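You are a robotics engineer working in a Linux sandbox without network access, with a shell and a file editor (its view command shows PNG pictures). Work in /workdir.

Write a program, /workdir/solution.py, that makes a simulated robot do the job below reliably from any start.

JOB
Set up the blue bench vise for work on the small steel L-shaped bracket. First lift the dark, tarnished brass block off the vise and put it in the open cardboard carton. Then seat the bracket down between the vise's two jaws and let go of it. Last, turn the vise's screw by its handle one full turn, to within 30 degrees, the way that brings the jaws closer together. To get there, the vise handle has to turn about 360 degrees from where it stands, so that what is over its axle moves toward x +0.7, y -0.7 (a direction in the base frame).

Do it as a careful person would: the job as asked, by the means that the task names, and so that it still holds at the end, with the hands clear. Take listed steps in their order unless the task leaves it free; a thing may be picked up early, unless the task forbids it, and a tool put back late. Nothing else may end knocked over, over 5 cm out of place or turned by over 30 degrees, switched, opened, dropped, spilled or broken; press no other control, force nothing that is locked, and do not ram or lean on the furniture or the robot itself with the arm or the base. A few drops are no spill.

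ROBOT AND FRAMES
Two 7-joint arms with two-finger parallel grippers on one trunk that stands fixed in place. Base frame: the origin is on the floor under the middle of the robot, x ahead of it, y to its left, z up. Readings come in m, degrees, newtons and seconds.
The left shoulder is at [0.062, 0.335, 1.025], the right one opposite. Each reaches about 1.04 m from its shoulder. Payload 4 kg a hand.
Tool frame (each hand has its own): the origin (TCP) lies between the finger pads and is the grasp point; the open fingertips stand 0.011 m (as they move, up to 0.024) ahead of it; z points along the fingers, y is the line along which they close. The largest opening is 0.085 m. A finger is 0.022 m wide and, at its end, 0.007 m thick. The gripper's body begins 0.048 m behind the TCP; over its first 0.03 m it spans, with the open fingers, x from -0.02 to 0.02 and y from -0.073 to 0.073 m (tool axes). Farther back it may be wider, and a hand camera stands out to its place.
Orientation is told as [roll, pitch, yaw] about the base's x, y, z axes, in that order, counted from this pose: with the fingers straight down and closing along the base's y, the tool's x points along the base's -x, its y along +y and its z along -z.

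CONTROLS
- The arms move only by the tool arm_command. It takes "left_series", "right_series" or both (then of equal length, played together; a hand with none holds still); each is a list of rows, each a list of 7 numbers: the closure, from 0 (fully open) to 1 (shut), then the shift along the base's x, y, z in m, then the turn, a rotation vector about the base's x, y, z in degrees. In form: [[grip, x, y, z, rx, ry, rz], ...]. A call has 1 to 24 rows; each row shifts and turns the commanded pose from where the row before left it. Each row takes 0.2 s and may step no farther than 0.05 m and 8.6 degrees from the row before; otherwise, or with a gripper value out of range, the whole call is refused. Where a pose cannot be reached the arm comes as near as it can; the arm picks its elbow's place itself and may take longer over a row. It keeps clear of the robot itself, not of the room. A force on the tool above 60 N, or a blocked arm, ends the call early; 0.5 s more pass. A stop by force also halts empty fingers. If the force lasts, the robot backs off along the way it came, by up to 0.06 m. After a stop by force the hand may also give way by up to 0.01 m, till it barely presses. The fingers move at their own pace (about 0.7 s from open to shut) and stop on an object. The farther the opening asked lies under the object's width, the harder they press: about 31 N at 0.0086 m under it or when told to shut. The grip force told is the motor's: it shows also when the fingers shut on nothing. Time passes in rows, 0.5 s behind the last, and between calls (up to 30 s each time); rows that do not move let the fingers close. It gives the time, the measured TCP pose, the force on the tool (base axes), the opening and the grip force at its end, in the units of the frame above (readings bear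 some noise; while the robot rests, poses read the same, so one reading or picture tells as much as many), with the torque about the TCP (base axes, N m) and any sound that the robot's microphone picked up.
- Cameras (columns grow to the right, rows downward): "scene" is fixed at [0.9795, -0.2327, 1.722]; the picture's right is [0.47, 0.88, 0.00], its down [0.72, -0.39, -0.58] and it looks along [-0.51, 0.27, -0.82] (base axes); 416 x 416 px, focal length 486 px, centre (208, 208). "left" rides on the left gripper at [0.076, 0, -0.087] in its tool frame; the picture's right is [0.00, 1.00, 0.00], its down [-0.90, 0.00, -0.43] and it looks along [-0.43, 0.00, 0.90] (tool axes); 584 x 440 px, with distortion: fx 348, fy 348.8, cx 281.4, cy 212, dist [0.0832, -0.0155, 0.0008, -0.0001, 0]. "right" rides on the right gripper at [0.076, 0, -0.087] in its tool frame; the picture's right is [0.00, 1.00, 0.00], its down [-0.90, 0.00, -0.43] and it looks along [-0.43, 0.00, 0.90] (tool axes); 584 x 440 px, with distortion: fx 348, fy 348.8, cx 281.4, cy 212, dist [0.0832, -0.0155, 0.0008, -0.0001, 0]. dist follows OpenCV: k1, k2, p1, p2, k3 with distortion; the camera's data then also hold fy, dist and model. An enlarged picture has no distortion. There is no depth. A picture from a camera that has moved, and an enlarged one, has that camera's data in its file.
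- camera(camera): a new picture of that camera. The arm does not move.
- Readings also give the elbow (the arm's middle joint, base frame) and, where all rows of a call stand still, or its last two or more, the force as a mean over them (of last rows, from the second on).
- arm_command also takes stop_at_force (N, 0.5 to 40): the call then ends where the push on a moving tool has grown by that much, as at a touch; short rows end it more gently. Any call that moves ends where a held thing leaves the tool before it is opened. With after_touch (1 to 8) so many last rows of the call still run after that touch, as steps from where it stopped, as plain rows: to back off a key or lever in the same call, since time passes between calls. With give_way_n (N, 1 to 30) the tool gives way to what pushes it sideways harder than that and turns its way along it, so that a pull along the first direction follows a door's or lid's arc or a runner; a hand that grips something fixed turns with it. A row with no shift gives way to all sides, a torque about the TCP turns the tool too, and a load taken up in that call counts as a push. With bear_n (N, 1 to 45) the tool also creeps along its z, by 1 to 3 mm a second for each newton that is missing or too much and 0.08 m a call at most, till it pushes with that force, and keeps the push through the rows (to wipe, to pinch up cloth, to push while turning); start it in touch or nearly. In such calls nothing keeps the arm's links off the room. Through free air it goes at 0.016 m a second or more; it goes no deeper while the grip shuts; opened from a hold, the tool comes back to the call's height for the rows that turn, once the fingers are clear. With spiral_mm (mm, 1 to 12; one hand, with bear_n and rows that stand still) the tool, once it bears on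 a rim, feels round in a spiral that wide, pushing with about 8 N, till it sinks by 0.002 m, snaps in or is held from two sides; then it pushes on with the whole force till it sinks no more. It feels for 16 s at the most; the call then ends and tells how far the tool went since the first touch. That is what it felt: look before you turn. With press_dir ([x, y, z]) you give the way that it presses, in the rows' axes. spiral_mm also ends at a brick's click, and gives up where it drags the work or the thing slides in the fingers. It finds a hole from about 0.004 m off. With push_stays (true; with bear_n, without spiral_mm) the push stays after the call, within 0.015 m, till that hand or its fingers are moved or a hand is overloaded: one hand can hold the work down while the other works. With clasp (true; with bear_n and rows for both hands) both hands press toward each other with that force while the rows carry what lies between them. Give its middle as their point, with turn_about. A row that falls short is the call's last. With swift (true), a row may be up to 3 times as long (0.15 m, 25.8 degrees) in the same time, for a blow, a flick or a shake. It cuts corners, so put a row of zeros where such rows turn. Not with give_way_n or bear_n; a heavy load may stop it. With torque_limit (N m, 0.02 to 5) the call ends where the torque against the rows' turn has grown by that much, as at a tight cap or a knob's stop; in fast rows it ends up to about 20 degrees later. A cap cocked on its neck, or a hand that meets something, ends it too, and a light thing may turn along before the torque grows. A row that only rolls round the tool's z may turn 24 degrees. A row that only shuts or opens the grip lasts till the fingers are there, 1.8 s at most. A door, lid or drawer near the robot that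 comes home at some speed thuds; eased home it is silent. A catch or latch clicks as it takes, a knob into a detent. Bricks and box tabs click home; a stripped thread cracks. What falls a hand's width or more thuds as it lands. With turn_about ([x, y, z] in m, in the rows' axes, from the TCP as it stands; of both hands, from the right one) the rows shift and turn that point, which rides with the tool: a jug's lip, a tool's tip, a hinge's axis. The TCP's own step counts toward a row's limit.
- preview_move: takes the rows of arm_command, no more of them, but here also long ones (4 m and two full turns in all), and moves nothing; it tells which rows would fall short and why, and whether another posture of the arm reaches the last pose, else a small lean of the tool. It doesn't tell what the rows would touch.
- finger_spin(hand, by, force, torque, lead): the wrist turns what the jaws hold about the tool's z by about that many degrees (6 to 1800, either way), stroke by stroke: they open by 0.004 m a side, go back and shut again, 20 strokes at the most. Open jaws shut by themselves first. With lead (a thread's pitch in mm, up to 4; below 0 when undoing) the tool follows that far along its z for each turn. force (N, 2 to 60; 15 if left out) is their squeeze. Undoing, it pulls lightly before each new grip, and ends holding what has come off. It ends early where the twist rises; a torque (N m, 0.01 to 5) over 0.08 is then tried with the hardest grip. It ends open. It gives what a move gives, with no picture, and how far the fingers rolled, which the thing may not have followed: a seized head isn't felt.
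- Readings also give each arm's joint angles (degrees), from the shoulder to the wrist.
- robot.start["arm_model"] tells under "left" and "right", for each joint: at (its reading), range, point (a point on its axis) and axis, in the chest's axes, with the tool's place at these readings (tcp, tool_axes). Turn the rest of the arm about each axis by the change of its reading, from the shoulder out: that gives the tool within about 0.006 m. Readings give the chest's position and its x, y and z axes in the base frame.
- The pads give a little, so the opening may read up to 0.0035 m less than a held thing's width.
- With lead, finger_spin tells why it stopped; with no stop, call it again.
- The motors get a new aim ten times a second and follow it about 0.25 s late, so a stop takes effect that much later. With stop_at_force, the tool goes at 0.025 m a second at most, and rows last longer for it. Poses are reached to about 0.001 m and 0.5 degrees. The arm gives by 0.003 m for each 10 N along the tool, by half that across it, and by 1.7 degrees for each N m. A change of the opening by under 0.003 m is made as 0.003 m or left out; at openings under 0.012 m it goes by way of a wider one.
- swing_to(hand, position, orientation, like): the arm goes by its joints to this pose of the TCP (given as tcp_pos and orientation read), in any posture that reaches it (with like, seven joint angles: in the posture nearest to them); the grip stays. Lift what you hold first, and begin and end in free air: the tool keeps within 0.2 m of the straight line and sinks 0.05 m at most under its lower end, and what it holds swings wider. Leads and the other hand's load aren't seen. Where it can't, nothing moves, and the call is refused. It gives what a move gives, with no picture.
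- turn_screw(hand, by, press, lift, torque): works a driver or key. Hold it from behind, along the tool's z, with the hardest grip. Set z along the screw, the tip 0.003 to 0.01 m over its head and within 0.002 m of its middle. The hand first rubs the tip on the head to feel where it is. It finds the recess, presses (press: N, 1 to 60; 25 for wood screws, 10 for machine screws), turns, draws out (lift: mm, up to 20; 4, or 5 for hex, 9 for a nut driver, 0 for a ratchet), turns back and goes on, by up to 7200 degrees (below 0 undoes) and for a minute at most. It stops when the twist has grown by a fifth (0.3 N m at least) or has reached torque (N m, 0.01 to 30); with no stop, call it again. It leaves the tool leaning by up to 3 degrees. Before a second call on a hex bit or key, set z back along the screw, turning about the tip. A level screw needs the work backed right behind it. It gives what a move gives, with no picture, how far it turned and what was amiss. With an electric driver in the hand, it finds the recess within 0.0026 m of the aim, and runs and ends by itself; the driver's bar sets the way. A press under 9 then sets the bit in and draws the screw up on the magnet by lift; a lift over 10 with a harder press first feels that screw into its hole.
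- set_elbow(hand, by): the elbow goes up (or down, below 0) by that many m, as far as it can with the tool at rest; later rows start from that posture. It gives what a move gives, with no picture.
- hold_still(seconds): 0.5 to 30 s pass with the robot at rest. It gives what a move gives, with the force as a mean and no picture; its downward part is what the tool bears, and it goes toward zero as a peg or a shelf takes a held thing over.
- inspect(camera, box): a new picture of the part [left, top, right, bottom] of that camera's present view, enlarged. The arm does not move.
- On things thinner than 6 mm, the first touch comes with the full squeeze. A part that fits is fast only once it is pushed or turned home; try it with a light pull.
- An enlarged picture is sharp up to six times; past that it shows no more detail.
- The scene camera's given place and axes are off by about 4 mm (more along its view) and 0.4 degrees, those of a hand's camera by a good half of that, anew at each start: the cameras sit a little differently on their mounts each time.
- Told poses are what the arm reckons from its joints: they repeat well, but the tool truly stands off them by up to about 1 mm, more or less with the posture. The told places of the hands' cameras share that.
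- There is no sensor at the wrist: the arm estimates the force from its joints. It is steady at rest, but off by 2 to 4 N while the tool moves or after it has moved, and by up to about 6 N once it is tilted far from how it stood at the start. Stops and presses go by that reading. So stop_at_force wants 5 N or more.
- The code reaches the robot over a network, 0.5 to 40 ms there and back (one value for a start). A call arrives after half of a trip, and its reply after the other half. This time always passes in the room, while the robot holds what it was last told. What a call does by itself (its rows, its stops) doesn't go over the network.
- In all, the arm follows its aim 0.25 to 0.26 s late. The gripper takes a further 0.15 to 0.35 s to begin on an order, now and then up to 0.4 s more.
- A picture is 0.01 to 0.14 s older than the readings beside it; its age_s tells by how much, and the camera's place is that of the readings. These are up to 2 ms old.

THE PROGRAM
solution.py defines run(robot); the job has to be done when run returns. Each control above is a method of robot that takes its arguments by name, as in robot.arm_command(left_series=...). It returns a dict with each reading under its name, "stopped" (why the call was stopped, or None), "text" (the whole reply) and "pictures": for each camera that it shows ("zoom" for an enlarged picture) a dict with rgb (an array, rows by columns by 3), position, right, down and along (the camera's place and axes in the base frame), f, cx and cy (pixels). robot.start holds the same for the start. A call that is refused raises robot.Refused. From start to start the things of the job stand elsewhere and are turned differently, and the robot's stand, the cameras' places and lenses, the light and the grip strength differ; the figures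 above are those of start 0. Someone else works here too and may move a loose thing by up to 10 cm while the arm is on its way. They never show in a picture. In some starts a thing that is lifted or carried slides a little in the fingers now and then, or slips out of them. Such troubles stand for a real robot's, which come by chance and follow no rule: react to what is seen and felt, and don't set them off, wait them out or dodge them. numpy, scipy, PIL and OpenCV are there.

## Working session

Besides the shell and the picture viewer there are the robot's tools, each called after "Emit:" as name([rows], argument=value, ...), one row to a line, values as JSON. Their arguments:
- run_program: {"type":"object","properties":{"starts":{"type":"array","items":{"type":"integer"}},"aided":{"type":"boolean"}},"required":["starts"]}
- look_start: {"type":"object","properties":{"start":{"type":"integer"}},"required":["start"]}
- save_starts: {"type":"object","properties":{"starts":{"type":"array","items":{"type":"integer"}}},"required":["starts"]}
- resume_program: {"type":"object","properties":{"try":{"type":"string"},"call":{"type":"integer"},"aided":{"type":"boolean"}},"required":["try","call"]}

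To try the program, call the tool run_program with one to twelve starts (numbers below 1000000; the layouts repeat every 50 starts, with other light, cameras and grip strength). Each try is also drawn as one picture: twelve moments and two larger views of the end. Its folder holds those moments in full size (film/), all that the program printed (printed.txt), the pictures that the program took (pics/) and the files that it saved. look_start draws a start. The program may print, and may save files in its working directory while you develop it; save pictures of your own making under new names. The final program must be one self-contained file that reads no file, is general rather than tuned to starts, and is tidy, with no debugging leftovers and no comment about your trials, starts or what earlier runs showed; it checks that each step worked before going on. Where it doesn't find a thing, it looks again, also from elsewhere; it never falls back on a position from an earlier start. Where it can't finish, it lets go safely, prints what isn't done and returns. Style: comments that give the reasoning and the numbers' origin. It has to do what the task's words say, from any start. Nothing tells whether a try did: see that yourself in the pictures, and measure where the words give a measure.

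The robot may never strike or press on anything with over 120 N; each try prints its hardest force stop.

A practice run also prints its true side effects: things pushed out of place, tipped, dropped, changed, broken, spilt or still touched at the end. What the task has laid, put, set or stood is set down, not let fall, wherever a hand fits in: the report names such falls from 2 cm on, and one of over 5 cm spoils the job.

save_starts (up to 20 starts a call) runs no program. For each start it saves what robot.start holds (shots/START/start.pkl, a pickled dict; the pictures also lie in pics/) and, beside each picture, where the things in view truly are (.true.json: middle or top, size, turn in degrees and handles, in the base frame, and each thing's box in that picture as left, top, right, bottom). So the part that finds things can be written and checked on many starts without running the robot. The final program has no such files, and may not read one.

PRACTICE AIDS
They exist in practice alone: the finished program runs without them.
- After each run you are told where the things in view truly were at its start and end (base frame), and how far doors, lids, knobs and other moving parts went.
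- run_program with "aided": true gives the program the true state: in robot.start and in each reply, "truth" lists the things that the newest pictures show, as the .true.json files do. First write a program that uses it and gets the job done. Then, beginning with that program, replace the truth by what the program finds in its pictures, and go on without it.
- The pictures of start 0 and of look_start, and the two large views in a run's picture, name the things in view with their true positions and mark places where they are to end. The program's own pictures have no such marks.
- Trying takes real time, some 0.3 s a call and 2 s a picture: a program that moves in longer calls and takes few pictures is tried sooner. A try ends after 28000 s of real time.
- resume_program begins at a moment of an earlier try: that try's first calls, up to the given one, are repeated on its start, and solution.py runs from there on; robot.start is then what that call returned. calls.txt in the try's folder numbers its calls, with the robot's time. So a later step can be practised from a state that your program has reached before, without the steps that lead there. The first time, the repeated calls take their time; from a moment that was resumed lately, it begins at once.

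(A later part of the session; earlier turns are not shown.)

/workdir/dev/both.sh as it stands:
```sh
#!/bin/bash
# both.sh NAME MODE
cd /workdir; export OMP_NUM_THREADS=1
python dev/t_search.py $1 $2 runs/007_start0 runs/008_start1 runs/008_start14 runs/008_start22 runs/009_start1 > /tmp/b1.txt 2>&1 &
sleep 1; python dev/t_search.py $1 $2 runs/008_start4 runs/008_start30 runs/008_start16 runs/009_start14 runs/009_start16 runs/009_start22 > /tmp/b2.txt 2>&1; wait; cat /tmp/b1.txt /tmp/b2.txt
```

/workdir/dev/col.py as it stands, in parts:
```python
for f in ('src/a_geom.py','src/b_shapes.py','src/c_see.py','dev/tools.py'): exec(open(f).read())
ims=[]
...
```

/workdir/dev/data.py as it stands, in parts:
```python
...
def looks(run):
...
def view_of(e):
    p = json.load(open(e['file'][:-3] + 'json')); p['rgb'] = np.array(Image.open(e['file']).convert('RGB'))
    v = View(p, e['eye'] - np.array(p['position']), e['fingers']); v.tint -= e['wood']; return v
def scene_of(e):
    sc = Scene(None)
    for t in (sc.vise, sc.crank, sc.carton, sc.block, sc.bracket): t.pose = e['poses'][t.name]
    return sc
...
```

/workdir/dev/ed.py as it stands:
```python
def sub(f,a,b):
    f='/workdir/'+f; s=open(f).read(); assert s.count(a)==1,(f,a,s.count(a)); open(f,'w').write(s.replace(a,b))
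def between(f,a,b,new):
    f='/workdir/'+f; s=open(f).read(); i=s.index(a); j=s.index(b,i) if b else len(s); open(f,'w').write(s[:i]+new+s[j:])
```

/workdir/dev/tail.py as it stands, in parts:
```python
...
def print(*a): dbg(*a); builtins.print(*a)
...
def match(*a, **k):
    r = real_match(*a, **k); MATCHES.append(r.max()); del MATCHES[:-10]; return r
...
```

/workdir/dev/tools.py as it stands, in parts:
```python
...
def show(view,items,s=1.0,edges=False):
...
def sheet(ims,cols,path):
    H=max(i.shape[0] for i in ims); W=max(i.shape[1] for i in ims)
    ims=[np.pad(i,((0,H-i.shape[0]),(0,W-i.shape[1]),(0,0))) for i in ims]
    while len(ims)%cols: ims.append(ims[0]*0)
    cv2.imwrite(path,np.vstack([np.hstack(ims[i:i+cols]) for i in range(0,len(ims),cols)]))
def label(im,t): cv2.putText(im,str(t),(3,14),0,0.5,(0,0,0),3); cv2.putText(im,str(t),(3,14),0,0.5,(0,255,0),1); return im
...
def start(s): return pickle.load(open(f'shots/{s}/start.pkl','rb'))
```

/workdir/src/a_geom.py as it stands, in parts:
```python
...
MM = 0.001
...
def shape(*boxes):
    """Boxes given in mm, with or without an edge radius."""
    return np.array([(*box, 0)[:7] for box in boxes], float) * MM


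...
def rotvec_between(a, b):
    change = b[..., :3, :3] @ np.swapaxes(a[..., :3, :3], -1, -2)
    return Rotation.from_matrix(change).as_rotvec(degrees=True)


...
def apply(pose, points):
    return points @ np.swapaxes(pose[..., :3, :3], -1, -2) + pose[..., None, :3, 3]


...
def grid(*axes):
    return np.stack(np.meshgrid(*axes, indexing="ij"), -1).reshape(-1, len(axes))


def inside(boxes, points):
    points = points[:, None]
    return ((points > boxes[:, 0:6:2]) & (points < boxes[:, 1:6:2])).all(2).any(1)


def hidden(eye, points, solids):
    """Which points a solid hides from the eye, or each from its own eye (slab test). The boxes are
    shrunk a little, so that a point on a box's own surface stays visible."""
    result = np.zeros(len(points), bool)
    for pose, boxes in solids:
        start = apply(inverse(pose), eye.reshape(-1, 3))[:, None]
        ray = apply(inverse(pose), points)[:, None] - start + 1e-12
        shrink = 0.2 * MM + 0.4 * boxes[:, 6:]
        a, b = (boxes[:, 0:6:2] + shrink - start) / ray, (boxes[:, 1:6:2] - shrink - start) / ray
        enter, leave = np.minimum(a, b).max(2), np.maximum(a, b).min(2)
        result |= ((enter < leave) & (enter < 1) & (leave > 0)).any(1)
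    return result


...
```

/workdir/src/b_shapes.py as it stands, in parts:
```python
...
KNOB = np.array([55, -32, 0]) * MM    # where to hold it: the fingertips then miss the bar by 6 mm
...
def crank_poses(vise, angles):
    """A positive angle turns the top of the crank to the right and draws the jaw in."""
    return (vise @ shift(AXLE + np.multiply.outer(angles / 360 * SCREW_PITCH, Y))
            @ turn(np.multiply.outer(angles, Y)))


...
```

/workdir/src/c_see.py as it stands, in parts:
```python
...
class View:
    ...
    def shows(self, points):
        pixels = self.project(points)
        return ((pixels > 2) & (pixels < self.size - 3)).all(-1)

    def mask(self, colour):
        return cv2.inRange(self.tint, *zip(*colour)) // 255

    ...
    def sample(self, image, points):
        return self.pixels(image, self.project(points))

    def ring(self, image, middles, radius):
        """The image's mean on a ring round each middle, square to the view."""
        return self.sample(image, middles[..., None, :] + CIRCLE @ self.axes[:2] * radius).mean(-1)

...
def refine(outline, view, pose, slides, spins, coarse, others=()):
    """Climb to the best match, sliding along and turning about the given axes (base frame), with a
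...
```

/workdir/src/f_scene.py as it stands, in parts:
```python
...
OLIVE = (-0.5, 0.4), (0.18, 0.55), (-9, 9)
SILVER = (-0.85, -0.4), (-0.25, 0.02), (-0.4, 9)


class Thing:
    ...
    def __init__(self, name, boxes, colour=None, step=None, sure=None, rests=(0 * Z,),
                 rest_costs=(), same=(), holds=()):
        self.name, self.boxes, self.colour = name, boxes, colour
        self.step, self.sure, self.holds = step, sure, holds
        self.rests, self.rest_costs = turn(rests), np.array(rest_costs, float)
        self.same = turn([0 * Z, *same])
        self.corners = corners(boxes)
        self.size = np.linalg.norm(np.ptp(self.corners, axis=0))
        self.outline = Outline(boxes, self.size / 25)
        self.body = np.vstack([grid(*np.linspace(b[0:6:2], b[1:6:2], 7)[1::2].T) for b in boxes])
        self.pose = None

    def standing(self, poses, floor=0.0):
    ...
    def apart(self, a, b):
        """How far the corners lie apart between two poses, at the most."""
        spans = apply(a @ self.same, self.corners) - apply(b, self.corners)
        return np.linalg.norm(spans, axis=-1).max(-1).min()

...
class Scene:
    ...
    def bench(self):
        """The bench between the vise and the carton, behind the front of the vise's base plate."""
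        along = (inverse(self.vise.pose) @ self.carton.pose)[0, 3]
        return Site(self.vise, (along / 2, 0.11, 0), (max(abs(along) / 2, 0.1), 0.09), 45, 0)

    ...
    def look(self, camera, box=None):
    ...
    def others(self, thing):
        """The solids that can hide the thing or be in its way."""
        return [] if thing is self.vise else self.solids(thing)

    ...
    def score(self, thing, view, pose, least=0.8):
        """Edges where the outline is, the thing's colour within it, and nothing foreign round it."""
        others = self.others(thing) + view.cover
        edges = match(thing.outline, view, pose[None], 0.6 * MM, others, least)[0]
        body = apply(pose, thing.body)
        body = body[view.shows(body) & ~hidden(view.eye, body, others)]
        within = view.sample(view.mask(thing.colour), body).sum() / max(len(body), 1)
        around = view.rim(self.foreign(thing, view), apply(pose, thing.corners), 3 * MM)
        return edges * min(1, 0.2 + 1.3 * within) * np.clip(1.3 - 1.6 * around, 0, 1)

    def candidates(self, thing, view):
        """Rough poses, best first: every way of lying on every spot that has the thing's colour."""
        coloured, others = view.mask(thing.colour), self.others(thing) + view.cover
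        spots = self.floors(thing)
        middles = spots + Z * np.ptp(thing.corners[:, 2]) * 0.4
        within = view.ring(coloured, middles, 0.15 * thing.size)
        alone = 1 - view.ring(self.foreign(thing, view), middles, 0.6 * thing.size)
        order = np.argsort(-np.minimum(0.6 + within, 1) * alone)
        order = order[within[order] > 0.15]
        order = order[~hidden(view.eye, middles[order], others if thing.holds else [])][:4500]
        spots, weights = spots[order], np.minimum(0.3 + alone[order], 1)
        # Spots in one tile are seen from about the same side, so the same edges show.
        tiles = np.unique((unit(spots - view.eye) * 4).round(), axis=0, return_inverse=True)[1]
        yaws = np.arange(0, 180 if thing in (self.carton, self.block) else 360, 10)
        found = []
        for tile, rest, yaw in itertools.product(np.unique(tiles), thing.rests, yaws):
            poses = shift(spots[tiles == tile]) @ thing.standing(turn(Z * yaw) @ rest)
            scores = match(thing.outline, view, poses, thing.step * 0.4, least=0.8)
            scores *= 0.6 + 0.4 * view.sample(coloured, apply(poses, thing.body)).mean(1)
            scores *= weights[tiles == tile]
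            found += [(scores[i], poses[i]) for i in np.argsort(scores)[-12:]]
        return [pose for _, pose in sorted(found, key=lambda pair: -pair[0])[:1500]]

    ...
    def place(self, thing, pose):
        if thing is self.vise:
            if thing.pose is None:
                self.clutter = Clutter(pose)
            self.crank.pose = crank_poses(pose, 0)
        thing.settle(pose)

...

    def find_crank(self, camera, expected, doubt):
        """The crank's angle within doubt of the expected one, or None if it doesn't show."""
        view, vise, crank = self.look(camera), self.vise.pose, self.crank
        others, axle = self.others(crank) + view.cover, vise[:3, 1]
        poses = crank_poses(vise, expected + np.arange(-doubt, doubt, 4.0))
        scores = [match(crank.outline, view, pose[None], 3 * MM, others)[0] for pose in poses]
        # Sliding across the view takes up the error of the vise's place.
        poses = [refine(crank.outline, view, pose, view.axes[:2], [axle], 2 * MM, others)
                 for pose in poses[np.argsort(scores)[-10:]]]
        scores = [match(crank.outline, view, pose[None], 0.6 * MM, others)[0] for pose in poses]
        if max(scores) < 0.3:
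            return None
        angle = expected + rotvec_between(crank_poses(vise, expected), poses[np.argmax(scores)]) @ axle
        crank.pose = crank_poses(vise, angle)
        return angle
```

```bash
cd /workdir; cut -c1-200 runs/010_start3/debug.txt | tail -28; python - <<'EOF'
import pickle
s=pickle.load(open('/workdir/shots/0/start.pkl','rb'))
for side in ('left','right'): print(side,[ (j['range']) for j in s['arm_model'][side]['joints']] if 'joints' in s['arm_model'][side] else s['arm_model'][side])
EOF
ls runs/010_start16/pics | grep png | tail -6 | tr '\n' ' '
```

```text
  search bracket in #82 left 2.4s 0.90 err [ 1.6 -0.4 -0.3] [ 0.   0.  -0.3] tilt0 up [0. 0. 1.]
  search bracket in #83 left zoom 1.5s 0.98 err [ 1.6 -0.7 -0.3] [0.  0.  0.5] tilt0 up [0. 0. 1.]
  search vise in #82 left 1.9s 0.85 err [ 1.3 -0.5 -0.9] [ 0.   0.  -0.1] tiltNone up [0. 0. 1.]
  confirm vise True 0.85 err [ 1.3 -0.4 -0.3] [ 0.   0.  -0.2] tiltNone up [0. 0. 1.]
   #85 l n24 g0.00  t184.0 p[ 605.5  335.5 1059.8] w85.3 F[ 2.2  1.  -1.9] q[-139  -46 -102   67  -33   85   93] e1.31  
  crank 0.64 0s lean 40 at 0.2 true 0.0
  cranking left c4.1 z [-0.7  5.7 -8.2]
  cranking right c12.8 z [ 4.4  6.4 -6.3]
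   #88 l n24 g0.00  t189.8 p[679.7 345.3 975.6] w85.3 F[ 0.5  1.  -0.9] q[-150  -75  -78   38  -53  104  -68] e1.13  
   #89 l n1 g0.53  t191.2 p[679.7 345.5 975.5] w40.0 F[ 0.1  1.  -1.3] q[-150  -75  -78   38  -53  104  -68] e1.13  
   #90 l n12 g0.53 S7 t194.1 p[675.5 379.1 926. ] w40.0 F[ 1.  -0.8 -1.9] q[-149  -79  -79   48  -54   96  -63] e1.10  
  advance short 1.0
   #91 l n1 g1.00  t195.4 p[675.1 378.8 925.9] w15.7 F[-3.2 -1.  -1.1] q[-149  -79  -79   48  -54   97  -63] e1.10  
   #92 l n12 g1.00 S35 t198.4 p[653.3 379.2 877.1] w15.1 F[11.  -3.7 -2.2] q[-144  -83  -80   59  -55   90  -60] e1.07  
   #93 l n12 g1.00 S35 t201.5 p[591.3 379.7 879.1] w15.7 F[ 5.5 -6.2 -3. ] q[-136  -83  -78   76  -55   86  -52] e1.07  
   #94 l n12 g1.00 S35 t204.4 p[565.2 381.7 925.7] w15.7 F[ 2.  -6.9 -6.1] q[-134  -79  -76   80  -51   87  -48] e1.10  
   #95 l n12 g1.00 S35 t207.4 p[589.  383.  980.7] w15.7 F[-11.   -9.3   5.1] q[-139  -74  -74   68  -48   94  -51] e1.13  
   #96 l n12 g1.00 S35 t210.5 p[652.3 384.7 972.3] w15.7 F[-5.5 -6.   0.3] q[-146  -75  -77   53  -51   97  -58] e1.13  
   #97 l n12 g1.00 S35 t213.5 p[675.  386.1 928.4] w15.7 F[-6.  -5.7  5.5] q[-149  -78  -79   49  -54   96  -62] e1.10  
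   #98 l n1 g0.53  t215.2 p[675.  386.1 928.3] w40.5 F[0.  0.1 0.9] q[-149  -78  -79   49  -54   96  -62] e1.10  
   #99 l n7 g0.53 S20 t218.1 p[681.2 355.5 974.5] w40.5 F[-0.2  0.7 -2.9] q[-150  -74  -79   40  -53  103  -67] e1.13  
   #100 l n1 g0.00  t219.7 p[681.2 355.2 974.5] w85.3 F[ 1.3  0.6 -2.5] q[-150  -75  -78   40  -52  102  -66] e1.13  
   #102 l n24 g0.00  t225.5 p[ 608.   333.5 1060.8] w85.3 F[-0.8  0.3  0.4] q[-139  -46 -102   66  -32   85   91] e1.31  
  crank 0.67 0s lean 41 at 360.6 true 360.1
Done: the block is in the carton, the bracket in the vise, and the screw turned.
   #105 l n23 g0.00  t231.1 p[ 270.8  587.8 1224.4] w85.3 F[ 3.3 -1.4 -0.7] q[-173  -21  -84   68  -23  112   31] e1.41  
   #106 swing 234.9 [-103.   12.  -68.   68.   12.  108.  -12.] [0.2721, 0.5875, 1.2252] None
END real 838s cpu 67s calls 106 pictures 29 robot 234.9s elbow 1.07 force 15
left {'at': [21.36, 5.05, -12.95, 74.92, 1.12, 100.15, 145.98], 'range': [[-175.0, 175.0], [-126.0, 126.0], [-175.0, 175.0], [2.0, 145.0], [-175.0, 175.0], [-117.0, 117.0], [-175.0, 175.0]], 'point': [[0.06, 0.33, -0.1284], [0.062, 0.335, 0.0], [0.0815, 0.3342, 0.2096], [0.0952, 0.3222, 0.4193], [0.2616, 0.202, 0.4561], [0.3479, 0.1435, 0.4748], [0.3477, 0.1433, 0.3073]], 'axis': [[0.0, 0.0, -1.0], [0.3642, 0.9313, 0.0], [0.082, -0.0321, 0.9961], [0.5628, 0.8263, -0.0197], [0.8155, -0.5512, 0.1763], [0.5601, 0.8284, -0.0005], [-0.0003, -0.0004, -1.0]], 'slides': [False, False, False, False, False, False, False], 'tcp': [0.3477, 0.1432, 0.1653], 'tool_axes': [[-1.0, 0.0007, 0.0003], [0.0007, 1.0, -0.0004], [-0.0003, -0.0004, -1.0]]}
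right {'at': [29.66, 6.02, -4.14, 69.16, 0.44, 104.8, 146.18], 'range': [[-175.0, 175.0], [-126.0, 126.0], [-175.0, 175.0], [2.0, 145.0], [-175.0, 175.0], [-117.0, 117.0], [-175.0, 175.0]], 'point': [[0.06, -0.33, -0.1284], [0.0627, -0.3347, 0.0], [0.085, -0.3293, 0.2092], [0.1006, -0.3131, 0.4185], [0.2648, -0.1961, 0.4719], [0.3499, -0.1392, 0.499], [0.3499, -0.139, 0.3316]], 'axis': [[0.0, 0.0, 1.0], [-0.4948, 0.869, 0.0], [-0.0911, -0.0519, -0.9945], [-0.5559, 0.8312, 0.0076], [-0.8046, -0.5357, -0.256], [-0.5542, 0.8324, 0.0001], [-0.0004, -0.0004, 1.0]], 'slides': [False, False, False, False, False, False, False], 'tcp': [0.35, -0.139, 0.1895], 'tool_axes': [[-1.0, 0.0029, -0.0004], [0.0029, 1.0, 0.0004], [0.0004, 0.0004, -1.0]]}
118_right.png 126_right.png 127_zoom.png 131_right.png 143_right.png 162_right.png 
```

View /workdir/runs/010_start3/film.png

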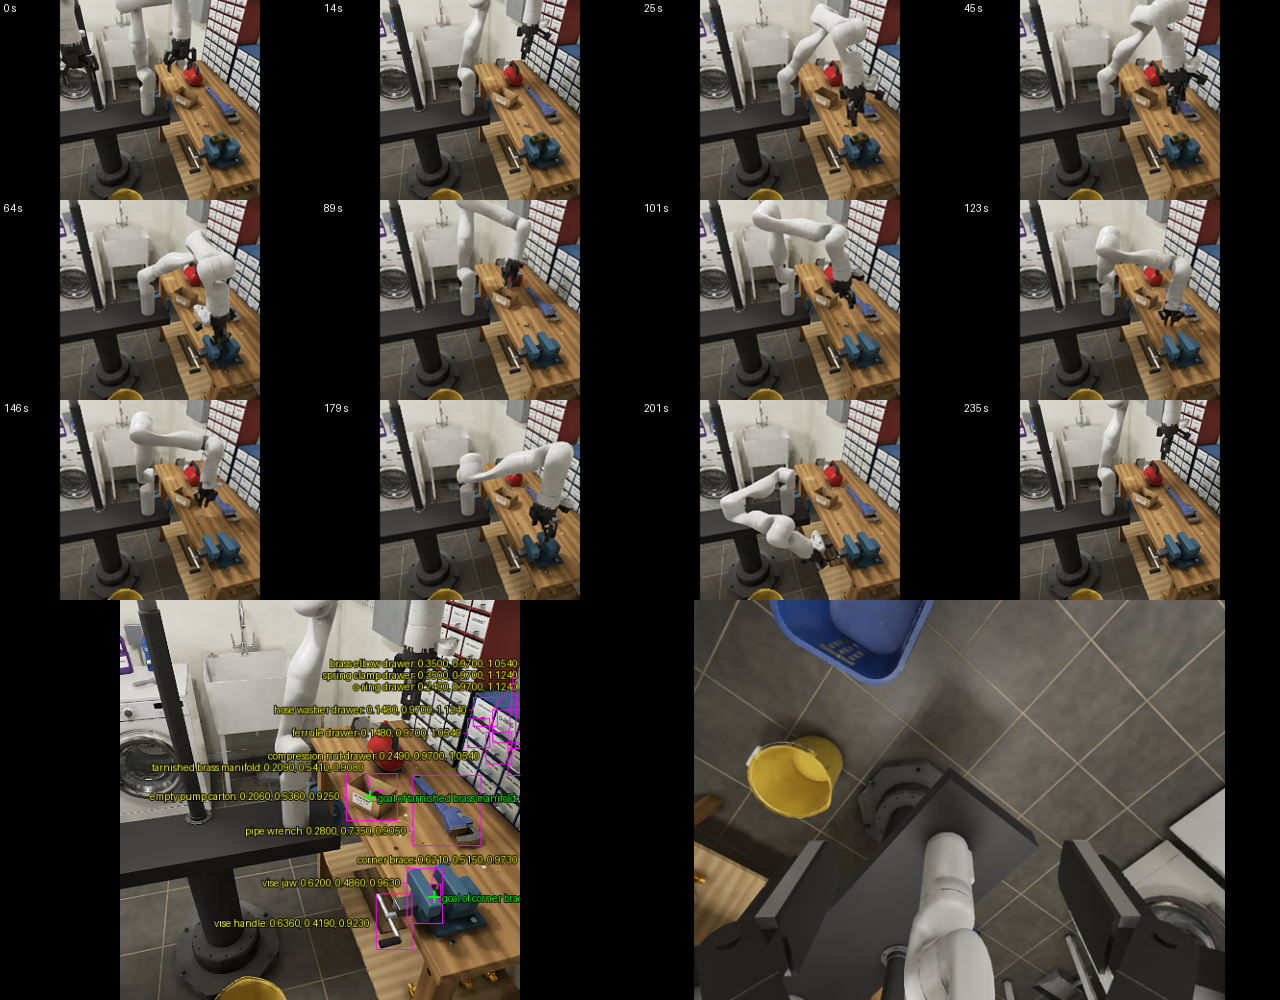

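```bash
cd /workdir; export OMP_NUM_THREADS=1; cat > dev/t_show.py <<'EOF'
# t_show.py NAME run/n ...   (n = call number in debug.txt)
import sys,glob
for f in sorted(glob.glob('src/*.py'))+['dev/tools.py','dev/data.py']: exec(open(f).read())
ims=[]
for spec in sys.argv[1:]:
    run,n,*name=spec.split('/')
    e=[e for e in looks('runs/'+run) if e['n']==int(n)][0]
    v=view_of(e); sc=scene_of(e); items=[]
    for nm in name:
        th=getattr(sc,nm)
        if e['found'].get(nm): items.append((th.outline,e['found'][nm][0][1],sc.others(th)+v.cover))
        elif th.pose is not None: items.append((th.outline,th.pose,sc.others(th)+v.cover))
    ims.append(label(show(v,items,584/v.size[0],bool(os.environ.get('E'))),spec))
sheet(ims,min(3,len(ims)),'dev/m.png')
EOF
grep -n "crank 0" -B1 runs/010_start16/debug.txt | cut -c1-100 | head -6
python dev/t_show.py 010_start14/61/bracket 010_start14/62/bracket 010_start14/73/bracket 010_start16/103 010_start16/115 010_start3/15/bracket
python - <<'EOF'
import pickle,glob,numpy as np
for f in sorted(glob.glob('/workdir/shots/*/start.pkl'),key=lambda f:int(f.split('/')[-2]))[::3]:
    s=pickle.load(open(f,'rb')); print(f.split('/')[-2],np.round(s['left_joint angles']).astype(int),np.round(s['right_joint angles']).astype(int))
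EOF
```

```text
117-   #103 r n19 g0.00  t240.3 p[ 648.8 -195.5 1052.7] w85.2 F[-0.3  3.4 -1.5] q[ 21  23  15  84 -1
118:  crank 0.71 0s lean 37 at 180.0 true 0.0
--
130-   #114 r n19 g0.00  t261.8 p[ 650.  -195.3 1050.7] w85.2 F[-0.2  1.8 -1.4] q[ 21  23  16  84 -1
131:  crank 0.80 0s lean 37 at 0.0 true 0.0
--
0 [ 21   5 -13  75   1 100 146] [ 30   6  -4  69   0 105 146]
3 [-108  -10  -70   82   -9  101 -143] [ 46  26  -5  39   2 115 131]
6 [ 30   7  -6  73   1 100 145] [ 27   6  -7  69   1 105 146]
9 [ 31   3  -1  77   0 100 148] [ 30   4  -2  76   0 100 148]
12 [ 26   7 -10  72   1 100 144] [-47  18 -86  75  18 103 146]
15 [ 47  25   2  40  -1 115 134] [ -68    5    5   75    0  100 -107]
18 [ 30   8  -6  72   1 101 144] [ 31   2   0  78   0 100 149]
21 [ 33   9  -3  64   0 106 144] [ 31   0   2  80   0 100 151]
24 [ 33   5   0  71   0 104 148] [ 28  -1   0  81   0 100 152]
27 [ 26   4  -7  76   0 100 147] [ 31   4   0  68   0 108 149]
30 [ -27   -3   -5   83    0  100 -158] [ 52  30   1  34  -1 116 129]
33 [ 42  39  -4  24   3 118 137] [ -48    6   28   66   -3  108 -105]Traceback (most recent call last):
  File "/workdir/dev/t_show.py", line 7, in <module>
    e=[e for e in looks('runs/'+run) if e['n']==int(n)][0]
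      ~~~~~~~~~~~~~~~~~~~~~~~~~~~~~~~~~~~~~~~~~~~~~~~~~^^^
IndexError: list index out of range
```

View /workdir/dev/m.png

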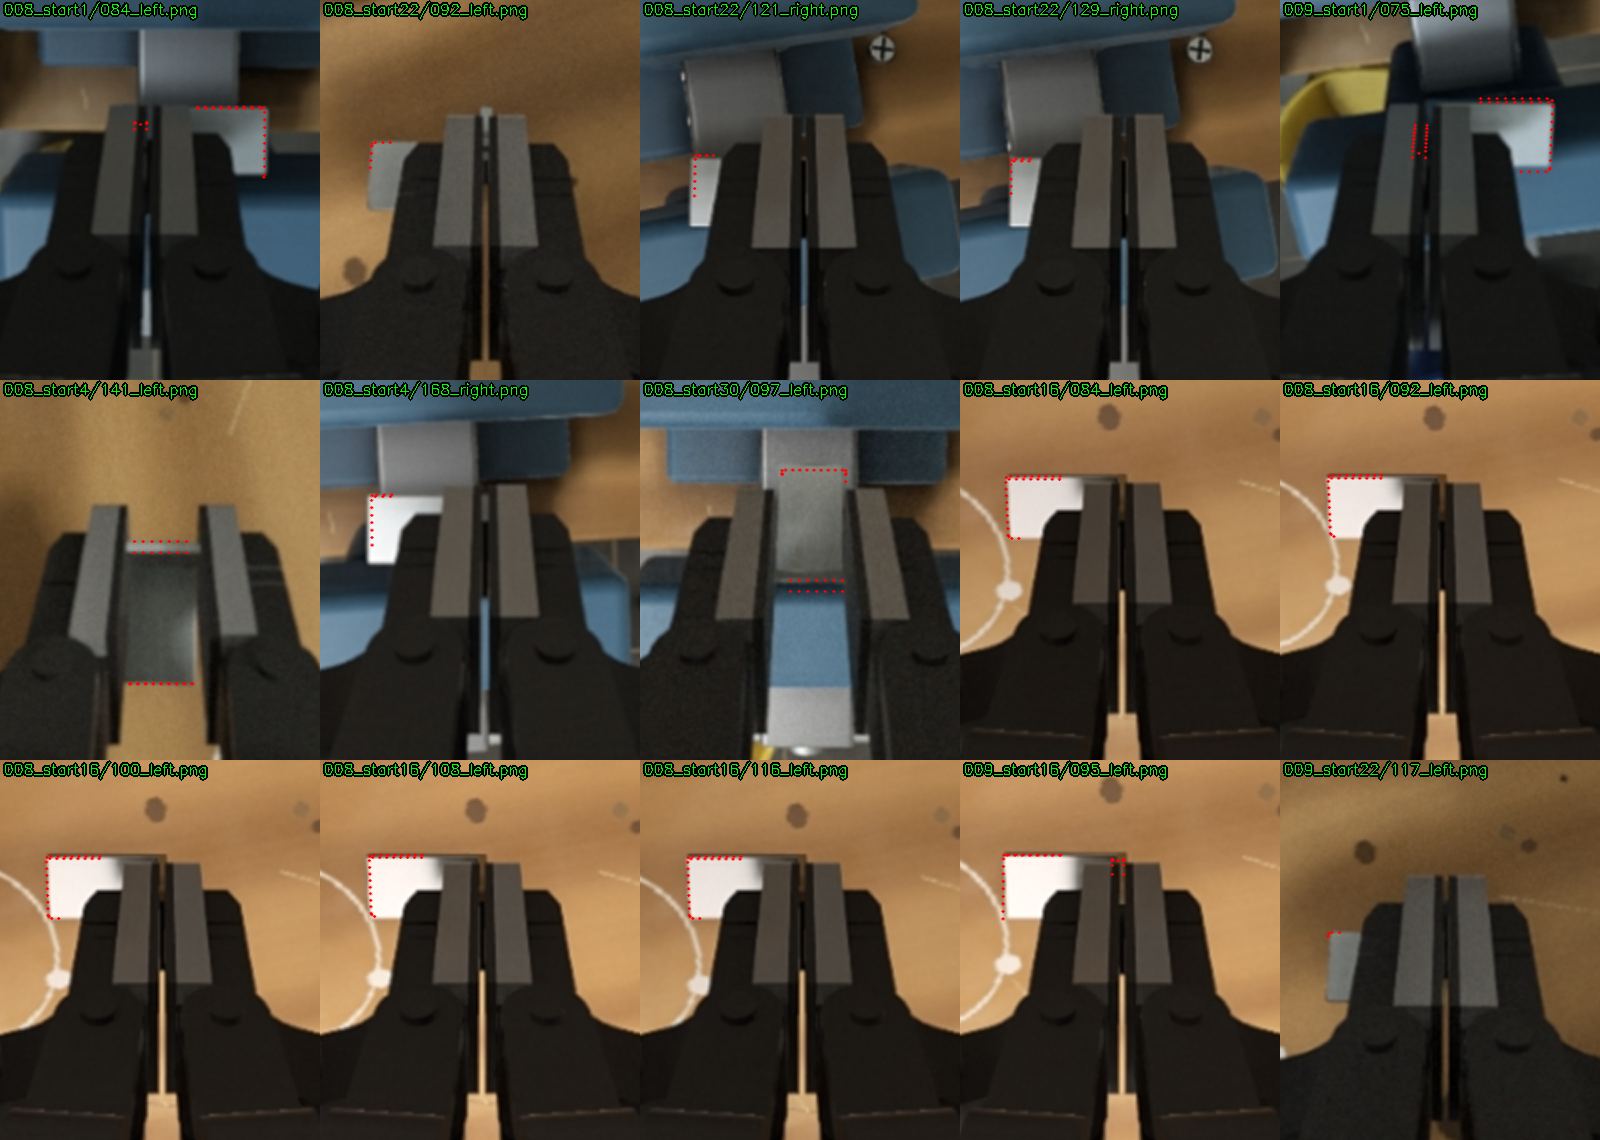

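```bash
cd /workdir; export OMP_NUM_THREADS=1; E=1 python dev/t_show.py 010_start14/61/bracket 010_start14/62/bracket 010_start14/73/bracket 010_start16/104 010_start16/115 010_start3/15/bracket && echo ok
```

```text
ok
```

View /workdir/dev/m.png

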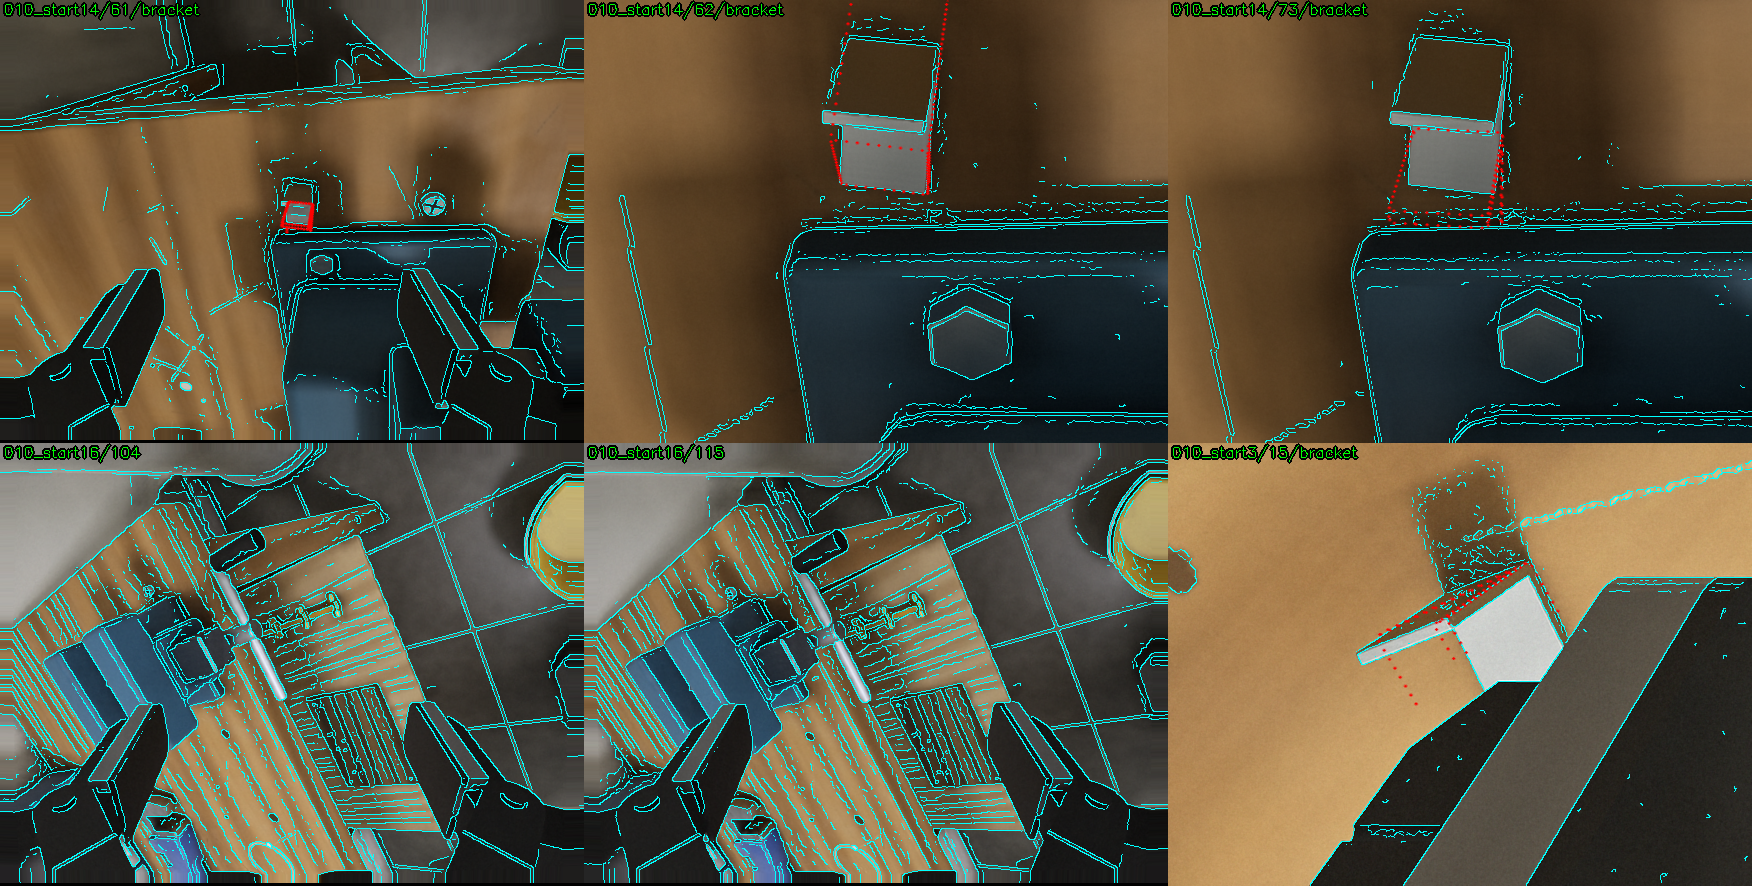

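```bash
cd /workdir; export OMP_NUM_THREADS=1; cat > dev/t_knob.py <<'EOF'
import sys,glob
for f in sorted(glob.glob('src/*.py'))+['dev/tools.py','dev/data.py']: exec(open(f).read())
np.set_printoptions(precision=2)
for run in sys.argv[1:]:
  for e in looks(run):
    if 'crank' in e['asked']:
        v=view_of(e); a=e['truth']['crank']['now']; V=e['poses']['vise']
        pts=np.linspace([55,-10,0],[55,-42,0],9)*MM; o=[]
        for d in (0,180):
            P=apply(crank_poses(V,a+d),pts); t=np.stack([v.sample(v.tint[...,k],P) for k in range(3)],1); o.append(np.quantile(t,[.1,.9],axis=0).T.ravel())
        print(e['file'][5:].replace('pics/','').ljust(27),*o)
EOF
python dev/t_knob.py runs/010_* runs/009_start{1,22} runs/008_start{1,22,4,30} | cut -c1-140
```

```text
010_start14/131_right.png   [-0.59 -0.5  -0.16 -0.13 -1.31 -0.85] [-0.06 -0.   -0.02  0.04 -1.06 -0.69]
010_start14/151_right.png   [-0.61 -0.58 -0.17 -0.14 -1.1  -0.77] [-0.27 -0.07 -0.07 -0.01 -0.93 -0.45]
010_start16/131_right.png   [-0.59 -0.44 -0.17 -0.09 -1.48 -0.74] [-0.07  0.04 -0.    0.02 -0.5  -0.16]
010_start16/143_right.png   [-0.58 -0.42 -0.16 -0.11 -1.52 -0.74] [-0.1   0.03 -0.01  0.02 -0.48 -0.11]
010_start16/162_right.png   [-0.59 -0.55 -0.21 -0.13 -1.44 -0.96] [-0.01  0.07 -0.01  0.03 -0.53 -0.39]
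010_start3/109_left.png     [-0.56 -0.51 -0.18 -0.08 -1.47 -0.89] [-0.05 -0.01 -0.01  0.01 -0.35 -0.32]
010_start3/130_left.png     [-0.54 -0.52 -0.15 -0.1  -1.05 -0.85] [-0.18  0.04 -0.04  0.04 -0.46 -0.28]
010_start33/104_right.png   [-0.6  -0.56 -0.15 -0.08 -1.39 -0.89] [-0.1   0.01 -0.    0.05 -0.5  -0.34]
010_start33/124_right.png   [-0.59 -0.54 -0.17 -0.09 -1.06 -0.91] [-0.52  0.04 -0.09  0.05 -0.55  0.  ]
009_start1/091_left.png     [-0.55 -0.52 -0.14 -0.11 -0.96 -0.73] [-0.1  -0.01 -0.01  0.03 -0.2  -0.13]
009_start1/112_left.png     [-0.55 -0.53 -0.14 -0.12 -0.84 -0.7 ] [-0.42 -0.04 -0.09  0.01 -0.17  0.22]
009_start22/157_right.png   [-0.6  -0.53 -0.17 -0.13 -1.46 -1.01] [-0.06  0.02 -0.01  0.03 -0.56 -0.38]
009_start22/177_right.png   [-0.61 -0.57 -0.17 -0.14 -1.31 -0.98] [-0.27  0.01 -0.05  0.03 -0.55 -0.14]
008_start1/098_left.png     [-0.58 -0.57 -0.15 -0.12 -0.96 -0.75] [-0.32 -0.07 -0.07  0.   -0.76 -0.25]
008_start22/141_right.png   [-0.59 -0.55 -0.16 -0.13 -1.32 -1.01] [-0.09  0.02 -0.01  0.02 -0.58 -0.12]
008_start4/180_right.png    [-0.59 -0.54 -0.15 -0.13 -1.25 -0.85] [-0.58  0.11 -0.12 -0.   -0.57 -0.4 ]
008_start30/110_left.png    [-0.63 -0.51 -0.16 -0.09 -1.05 -0.53] [-0.3  -0.1  -0.07 -0.03 -0.79 -0.6 ]
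```

```bash
cd /workdir; export OMP_NUM_THREADS=1; python - <<'EOF'
exec(open('dev/ed.py').read())
sub('src/f_scene.py','''        self.body = np.vstack([grid(*np.linspace(b[0:6:2], b[1:6:2], 7)[1::2].T) for b in boxes])
        self.pose = None
''','''        self.skin, self.normals = skin(boxes, self.size / 12)
        self.pose = None

    def tops(self, view, pose):
        """Points of the upward faces that the view shows. Only these have the thing's own colour:
        the others lie in shade, or mirror the bench."""
        points = self.skin[self.normals @ pose[2, :3] > 0.5]
        return points[~hidden(view.eye, apply(pose, points), [(pose, self.boxes)])]
''')
sub('src/a_geom.py','''def hidden(eye, points, solids):''','''def skin(boxes, spacing):
    """Points spread over the faces of a shape, and their normals."""
    points, normals = [], []
    for box, normal in itertools.product(boxes, [X, Y, Z, -X, -Y, -Z]):
        half = (box[1:6:2] - box[0:6:2]) / 2
        flat = np.where(normal, 0, np.maximum(half - box[6], 0))
        face = grid(*[np.linspace(-h, h, 3 + 2 * int(2 * h / spacing))[1::2] for h in flat])
        face += box[0:6:2] + half + normal * half
        face = face[~inside(boxes, face + 0.1 * MM * normal)]
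        points += list(face)
        normals += [normal] * len(face)
    return np.array(points), np.array(normals)


def hidden(eye, points, solids):''')
sub('src/f_scene.py','''        body = apply(pose, thing.body)
        body = body[view.shows(body) & ~hidden(view.eye, body, others)]
        within = view.sample(view.mask(thing.colour), body).sum() / max(len(body), 1)
''','''        tops = apply(pose, thing.tops(view, pose))
        tops = tops[view.shows(tops) & ~hidden(view.eye, tops, others)]
        within = view.sample(view.mask(thing.colour), tops).sum() / max(len(tops), 1)
''')
sub('src/f_scene.py','''        within = view.ring(coloured, middles, 0.15 * thing.size)
''','''        within = np.maximum(*(view.ring(coloured, middles, r * thing.size) for r in (0.15, 0.3)))
''')
sub('src/f_scene.py','''            scores *= 0.6 + 0.4 * view.sample(coloured, apply(poses, thing.body)).mean(1)
''','''            tops = view.sample(coloured, apply(poses, thing.tops(view, poses[len(poses) // 2])))
            scores *= 0.6 + 0.4 * tops.sum(1) / max(tops.shape[1], 1)
''')
sub('src/f_scene.py','''SILVER = (-0.85, -0.4), (-0.25, 0.02), (-0.4, 9)
''','''SILVER = (-0.85, -0.4), (-0.25, 0.02), (-0.4, 9)
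BLACK = (-0.8, -0.35), (-0.3, 0), (-9, -0.45)
''')
between('src/f_scene.py','    def find_crank(',None,'''    def find_crank(self, camera, expected, doubt):
        """The crank's angle within doubt of the expected one, or None if it doesn't show. The bar
        is alike at both ends; the black knob tells them apart."""
        view, vise, crank = self.look(camera), self.vise.pose, self.crank
        others, axle = self.others(crank) + view.cover, vise[:3, 1]
        black, knob = view.mask(BLACK), KNOB + np.outer(np.arange(-10, 21, 5) * MM, Y)

        def score(pose, tolerance):
            return (match(crank.outline, view, pose[None], tolerance, others)[0]
                    * (0.6 + 0.4 * view.sample(black, apply(pose, knob)).mean()))

        poses = sorted(crank_poses(vise, expected + np.arange(-doubt, doubt, 4.0)),
                       key=lambda pose: -score(pose, 3 * MM))
        # Sliding across the view takes up the error of the vise's place.
        pose = max((refine(crank.outline, view, pose, view.axes[:2], [axle], 2 * MM, others)
                    for pose in poses[:10]), key=lambda pose: score(pose, 0.6 * MM))
        if score(pose, 0.6 * MM) < 0.3:
            return None
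        angle = expected + rotvec_between(crank_poses(vise, expected), pose) @ axle
        crank.pose = crank_poses(vise, angle)
        return angle
''')
EOF
cat dev/t_crank.py
sed -i 's#runs/009_start1 >#runs/009_start1 runs/010_start14 runs/010_start3 >#; s#runs/009_start22 >#runs/009_start22 runs/010_start16 runs/010_start33 >#' dev/both.sh
time dev/both.sh bracket asked | grep -v "_scene  "
```

```text
import sys,glob
for f in sorted(glob.glob('src/*.py'))+['dev/tools.py','dev/data.py']: exec(open(f).read())
for run in sys.argv[1:]:
  for e in looks(run):
    if e['held']:
        v=view_of(e); sc=scene_of(e); th=getattr(sc,e['held']); tool=e['fingers'][0][0]; th.pose=p0=tool@inverse(e['grasp']); t0=time.time()
        r=sc.find_in_hand(th,v,tool); print(e['file'],th.name,r,sc.last_score,(inverse(tool)@th.pose-inverse(tool)@p0)[:3,3]/MM,rotvec_between(p0,th.pose)@tool[:3,:3],time.time()-t0)
    elif 'crank' in e['shown'] and e['camera']!='scene' and e['poses']['vise'] is not None and not e['box']:
        v=view_of(e); sc=scene_of(e); sc.look=lambda c:v; t0=time.time()
        r=sc.find_crank('x',0,180); print(e['file'],r,sc.last_score,e['truth']['crank'].get('now'),round(time.time()-t0,1))
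007_start0/054_right       vis 1.0 d 27 good 0.60 ( 2.3   0) near 0.64 bad 0.43 2.4s !!
008_start14/053_zoom       vis 0.0 d 86 good 0.00            near 0.00 bad 0.57 2.3s !!
008_start22/063_zoom       vis 0.0 d109 good 0.00            near 0.00 bad 0.60 3.0s !!
008_start22/111_right      vis 1.0 d 20 good 0.64 ( 2.0   1) near 0.67 bad 0.49 4.0s !!
009_start1/059_left        vis 1.0 d 27 good 0.64 ( 1.7   2) near 0.67 bad 0.46 3.5s !!
010_start3/017_left        vis 1.0 d 37 good 0.00            near 0.22 bad 0.48 2.8s !!
scene full n 5 good q0/10/50 [0.   0.17 0.55] near q90/100 [0.48 0.49] bad q90/100 [0.66 0.67]
scene zoom n 9 good q0/10/50 [0.87 0.87 0.9 ] near q90/100 [0.61 0.67] bad q90/100 [0.58 0.6 ]
hand full n 51 good q0/10/50 [0.   0.64 0.73] near q90/100 [0.64 0.73] bad q90/100 [0.52 0.61]
hand zoom n 54 good q0/10/50 [0.8  0.9  0.96] near q90/100 [0.72 0.82] bad q90/100 [0.56 0.72]
008_start30/065_zoom       vis 0.0 d 37 good 0.00            near 0.00 bad 0.68 1.4s !!
009_start14/016_zoom       vis 0.0 d 86 good 0.00            near 0.00 bad 0.56 2.4s !!
009_start14/082_right      vis 0.0 d 43 good 0.00            near 0.00 bad 0.50 3.6s !!
009_start14/083_zoom       vis 0.0 d 43 good 0.00            near 0.00 bad 0.51 2.3s !!
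009_start14/090_zoom       vis 0.0 d 40 good 0.00            near 0.00 bad 0.61 1.8s !!
009_start16/017_zoom       vis 0.0 d 86 good 0.00            near 0.00 bad 0.55 4.3s !!
009_start22/018_zoom       vis 0.0 d109 good 0.00            near 0.00 bad 0.52 2.0s !!
009_start22/135_right      vis 1.0 d 20 good 0.64 ( 1.9   0) near 0.67 bad 0.40 3.5s !!
010_start16/021_zoom       vis 0.0 d 58 good 0.00            near 0.00 bad 0.51 1.6s !!
010_start16/022_zoom       vis 0.0 d 58 good 0.00            near 0.00 bad 0.56 1.3s !!
scene full n 6 good q0/10/50 [0.   0.2  0.54] near q90/100 [0.44 0.5 ] bad q90/100 [0.59 0.59]
scene zoom n 17 good q0/10/50 [0.86 0.87 0.9 ] near q90/100 [0.44 0.46] bad q90/100 [0.53 0.56]
hand full n 66 good q0/10/50 [0.53 0.66 0.7 ] near q90/100 [0.66 0.72] bad q90/100 [0.54 0.61]
hand zoom n 74 good q0/10/50 [0.81 0.87 0.96] near q90/100 [0.73 0.85] bad q90/100 [0.63 0.76]
real	7m5.387s
user	11m12.993s
sys	0m11.240s
```

```bash
cd /workdir; export OMP_NUM_THREADS=1; cat > dev/t_crank.py <<'EOF'
import sys,glob
for f in sorted(glob.glob('src/*.py'))+['dev/tools.py','dev/data.py']: exec(open(f).read())
for run in sys.argv[1:]:
  for e in looks(run):
    if 'crank' in e['asked']:
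        v=view_of(e); sc=scene_of(e); sc.look=lambda c:v; t0=time.time()
        r=sc.find_crank('x',0,180); print(e['file'][5:],r and round(r,1),e['truth']['crank'].get('now'),round(time.time()-t0,1),end=' | ')
EOF
python dev/t_crank.py runs/010_* runs/009_start{1,22} runs/008_start{1,22,4,30}; echo; dev/both.sh block asked; dev/both.sh carton asked; dev/both.sh vise asked
```

```text
010_start14/pics/131_right.png 0.4 0.0 0.1 | 010_start14/pics/151_right.png -6.7 354.6 0.1 | 010_start16/pics/131_right.png 0.0 0.0 0.1 | 010_start16/pics/143_right.png -0.3 0.0 0.1 | 010_start16/pics/162_right.png -2.8 357.4 0.2 | 010_start3/pics/109_left.png 0.2 0.0 0.2 | 010_start3/pics/130_left.png 0.7 360.1 0.1 | 010_start33/pics/104_right.png 0.3 0.0 0.1 | 010_start33/pics/124_right.png -0.6 359.3 0.1 | 009_start1/pics/091_left.png -0.3 0.0 0.1 | 009_start1/pics/112_left.png -2.8 357.1 0.1 | 009_start22/pics/157_right.png -0.5 0.0 0.1 | 009_start22/pics/177_right.png -8.9 352.0 0.1 | 008_start1/pics/098_left.png 0.4 0.0 0.1 | 008_start22/pics/141_right.png -0.9 0.0 0.1 | 008_start4/pics/180_right.png -1.0 0.0 0.2 | 008_start30/pics/110_left.png 0.8 0.0 0.1 | 
008_start22/022_scene      vis 1.0 d110 good 0.28 (34.0   3) near 0.25 bad 0.26 0.7s !!
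008_start22/023_zoom       vis 1.0 d110 good 0.31 (11.1   0) near 0.27 bad 0.23 0.8s !!
010_start3/053_left        vis 1.0 d 21 good 0.49 ( 5.0   2) near 0.48 bad 0.41 1.0s !!
scene full n 5 good q0/10/50 [0.28 0.39 0.69] near q90/100 [0.4  0.45] bad q90/100 [0.46 0.47]
scene zoom n 5 good q0/10/50 [0.31 0.51 0.86] near q90/100 [0.43 0.45] bad q90/100 [0.44 0.45]
hand full n 24 good q0/10/50 [0.49 0.69 0.84] near q90/100 [0.68 0.74] bad q90/100 [0.64 0.68]
hand zoom n 12 good q0/10/50 [0.81 0.84 0.93] near q90/100 [0.76 0.77] bad q90/100 [0.65 0.69]
008_start30/021_zoom       vis 1.0 d126 good 0.45 (18.4   1) near 0.33 bad 0.48 0.8s !!
008_start30/051_left       vis 1.0 d 20 good 0.43 ( 6.0   0) near 0.24 bad 0.26 0.8s !!
009_start22/015_scene      vis 1.0 d110 good 0.49 (29.7   2) near 0.49 bad 0.36 0.7s !!
scene full n 8 good q0/10/50 [0.49 0.5  0.67] near q90/100 [0.43 0.49] bad q90/100 [0.4 0.5]
scene zoom n 8 good q0/10/50 [0.45 0.48 0.88] near q90/100 [0.44 0.49] bad q90/100 [0.44 0.48]
hand full n 27 good q0/10/50 [0.43 0.69 0.83] near q90/100 [0.68 0.7 ] bad q90/100 [0.66 0.72]
hand zoom n 17 good q0/10/50 [0.83 0.86 0.91] near q90/100 [0.68 0.7 ] bad q90/100 [0.67 0.69]
008_start1/014_scene       vis 1.0 d101 good 0.28 ( 7.2   5) near 0.28 bad 0.47 2.0s !!
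008_start1/017_zoom        vis 1.0 d101 good 0.32 ( 3.9   1) near 0.23 bad 0.24 1.1s !!
008_start22/051_right      vis 1.0 d 25 good 0.42 ( 2.3   1) near 0.27 bad 0.34 1.8s !!
scene full n 7 good q0/10/50 [0.28 0.42 0.58] near q90/100 [0.41 0.42] bad q90/100 [0.51 0.53]
scene zoom n 11 good q0/10/50 [0.32 0.45 0.61] near q90/100 [0.38 0.39] bad q90/100 [0.38 0.43]
hand full n 18 good q0/10/50 [0.42 0.53 0.66] near q90/100 [0.43 0.53] bad q90/100 [0.51 0.57]
scene full n 10 good q0/10/50 [0.55 0.56 0.6 ] near q90/100 [0.39 0.39] bad q90/100 [0.5  0.51]
scene zoom n 14 good q0/10/50 [0.6  0.6  0.68] near q90/100 [0.38 0.43] bad q90/100 [0.4  0.42]
hand full n 27 good q0/10/50 [0.54 0.55 0.66] near q90/100 [0.45 0.62] bad q90/100 [0.49 0.51]
scene full n 7 good q0/10/50 [0.51 0.51 0.56] near q90/100 [0.33 0.34] bad q90/100 [0.33 0.34]
scene zoom n 6 good q0/10/50 [0.57 0.59 0.64] near q90/100 [0.31 0.34] bad q90/100 [0.34 0.34]
hand full n 13 good q0/10/50 [0.59 0.61 0.68] near q90/100 [0.5  0.54] bad q90/100 [0.36 0.41]
008_start30/001_scene      vis 1.0 d134 good 0.48 (18.2   1) near 0.28 bad 0.29 1.3s !!
009_start16/009_scene      vis 1.0 d124 good 0.35 ( 9.3   1) near 0.00 bad 0.30 1.4s !!
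009_start16/010_zoom       vis 1.0 d124 good 0.39 (11.0   0) near 0.18 bad 0.27 1.4s !!
010_start16/009_scene      vis 1.0 d124 good 0.33 (11.1   1) near 0.00 bad 0.29 1.4s !!
010_start16/010_zoom       vis 1.0 d124 good 0.32 ( 4.2   1) near 0.18 bad 0.23 1.3s !!
scene full n 7 good q0/10/50 [0.33 0.34 0.52] near q90/100 [0.33 0.33] bad q90/100 [0.39 0.4 ]
scene zoom n 7 good q0/10/50 [0.32 0.35 0.63] near q90/100 [0.36 0.38] bad q90/100 [0.34 0.37]
hand full n 13 good q0/10/50 [0.56 0.63 0.7 ] near q90/100 [0.47 0.51] bad q90/100 [0.41 0.43]
```

```bash
cd /workdir; export OMP_NUM_THREADS=1; python dev/t_show.py 010_start16/9/vise 010_start16/10/vise 008_start1/12/carton 2>&1 | tail -1; grep -n "search" runs/010_start16/debug.txt | head -4 | cut -c1-150; grep -n "search" runs/008_start1/debug.txt | head -8 | cut -c1-150; cat dev/t_find.py
```

```text
KeyError: 'found'
5:  search vise in #7 scene 1.5s 0.37 err [ 8.2 -7.2 -2. ] [0.  0.  0.7] tiltNone up [0. 0. 1.]
6:  search vise in #8 scene zoom 1.4s 0.40 err [ 2.5 -2.2 -2.6] [ 0.   0.  -0.5] tiltNone up [0. 0. 1.]
7:  search carton in #9 scene 1.7s 0.60 err [ 5.2 -4.4 -2.6] [0.  0.  0.4] tilt0 up [0. 0. 1.]
8:  search carton in #10 scene zoom 1.3s 0.74 err [ 5.5 -5.4 -2.6] [0.  0.  0.2] tilt0 up [0. 0. 1.]
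for f in sorted(__import__('glob').glob('src/*.py'))+['dev/tools.py']: exec(open(f).read())
class FakeArms:
    def view(s,camera,box=None): return View(s.pic)
ims=[]
for s in map(int,sys.argv[1:]):
    T=truth(s); V=vise_true(T); A=FakeArms(); A.pic=start(s)['pictures']['scene']; sc=Scene(A); v=sc.look('scene'); items=[]; print(s,end=' ')
    c=T['empty pump carton']; b=T['corner brace']
    for th,P in ((sc.vise,V),(sc.carton,shift([*c['centre'][:2],.89])@turn(Z*c['yaw'])),(sc.bracket,shift([*b['centre'][:2],.9025])@turn(Z*(b['yaw']+180)))):
        t0=time.time(); r=sc.search(th,v); th.pose=P
        if not r: print(th.name,'none',end=' | '); continue
        sc.place(th,r[0][1]); wrong=[x[0] for x in r if distance(x[1],P)>0.04]
        print(th.name,'%.2f (wrong %.2f) d%3.0f a%3.0f %.1fs'%(r[0][0],max(wrong+[0]),distance(th.pose,P)/MM,np.linalg.norm(rotvec_between(th.pose,P)),time.time()-t0),end=' | ')
        items.append((th.outline,th.pose))
    print(flush=True); ims.append(label(show(v,items,1),s))
sheet(ims,6,'dev/m%s.png'%sys.argv[1])grep: runs/008_start1/debug.txt: No such file or directory
```

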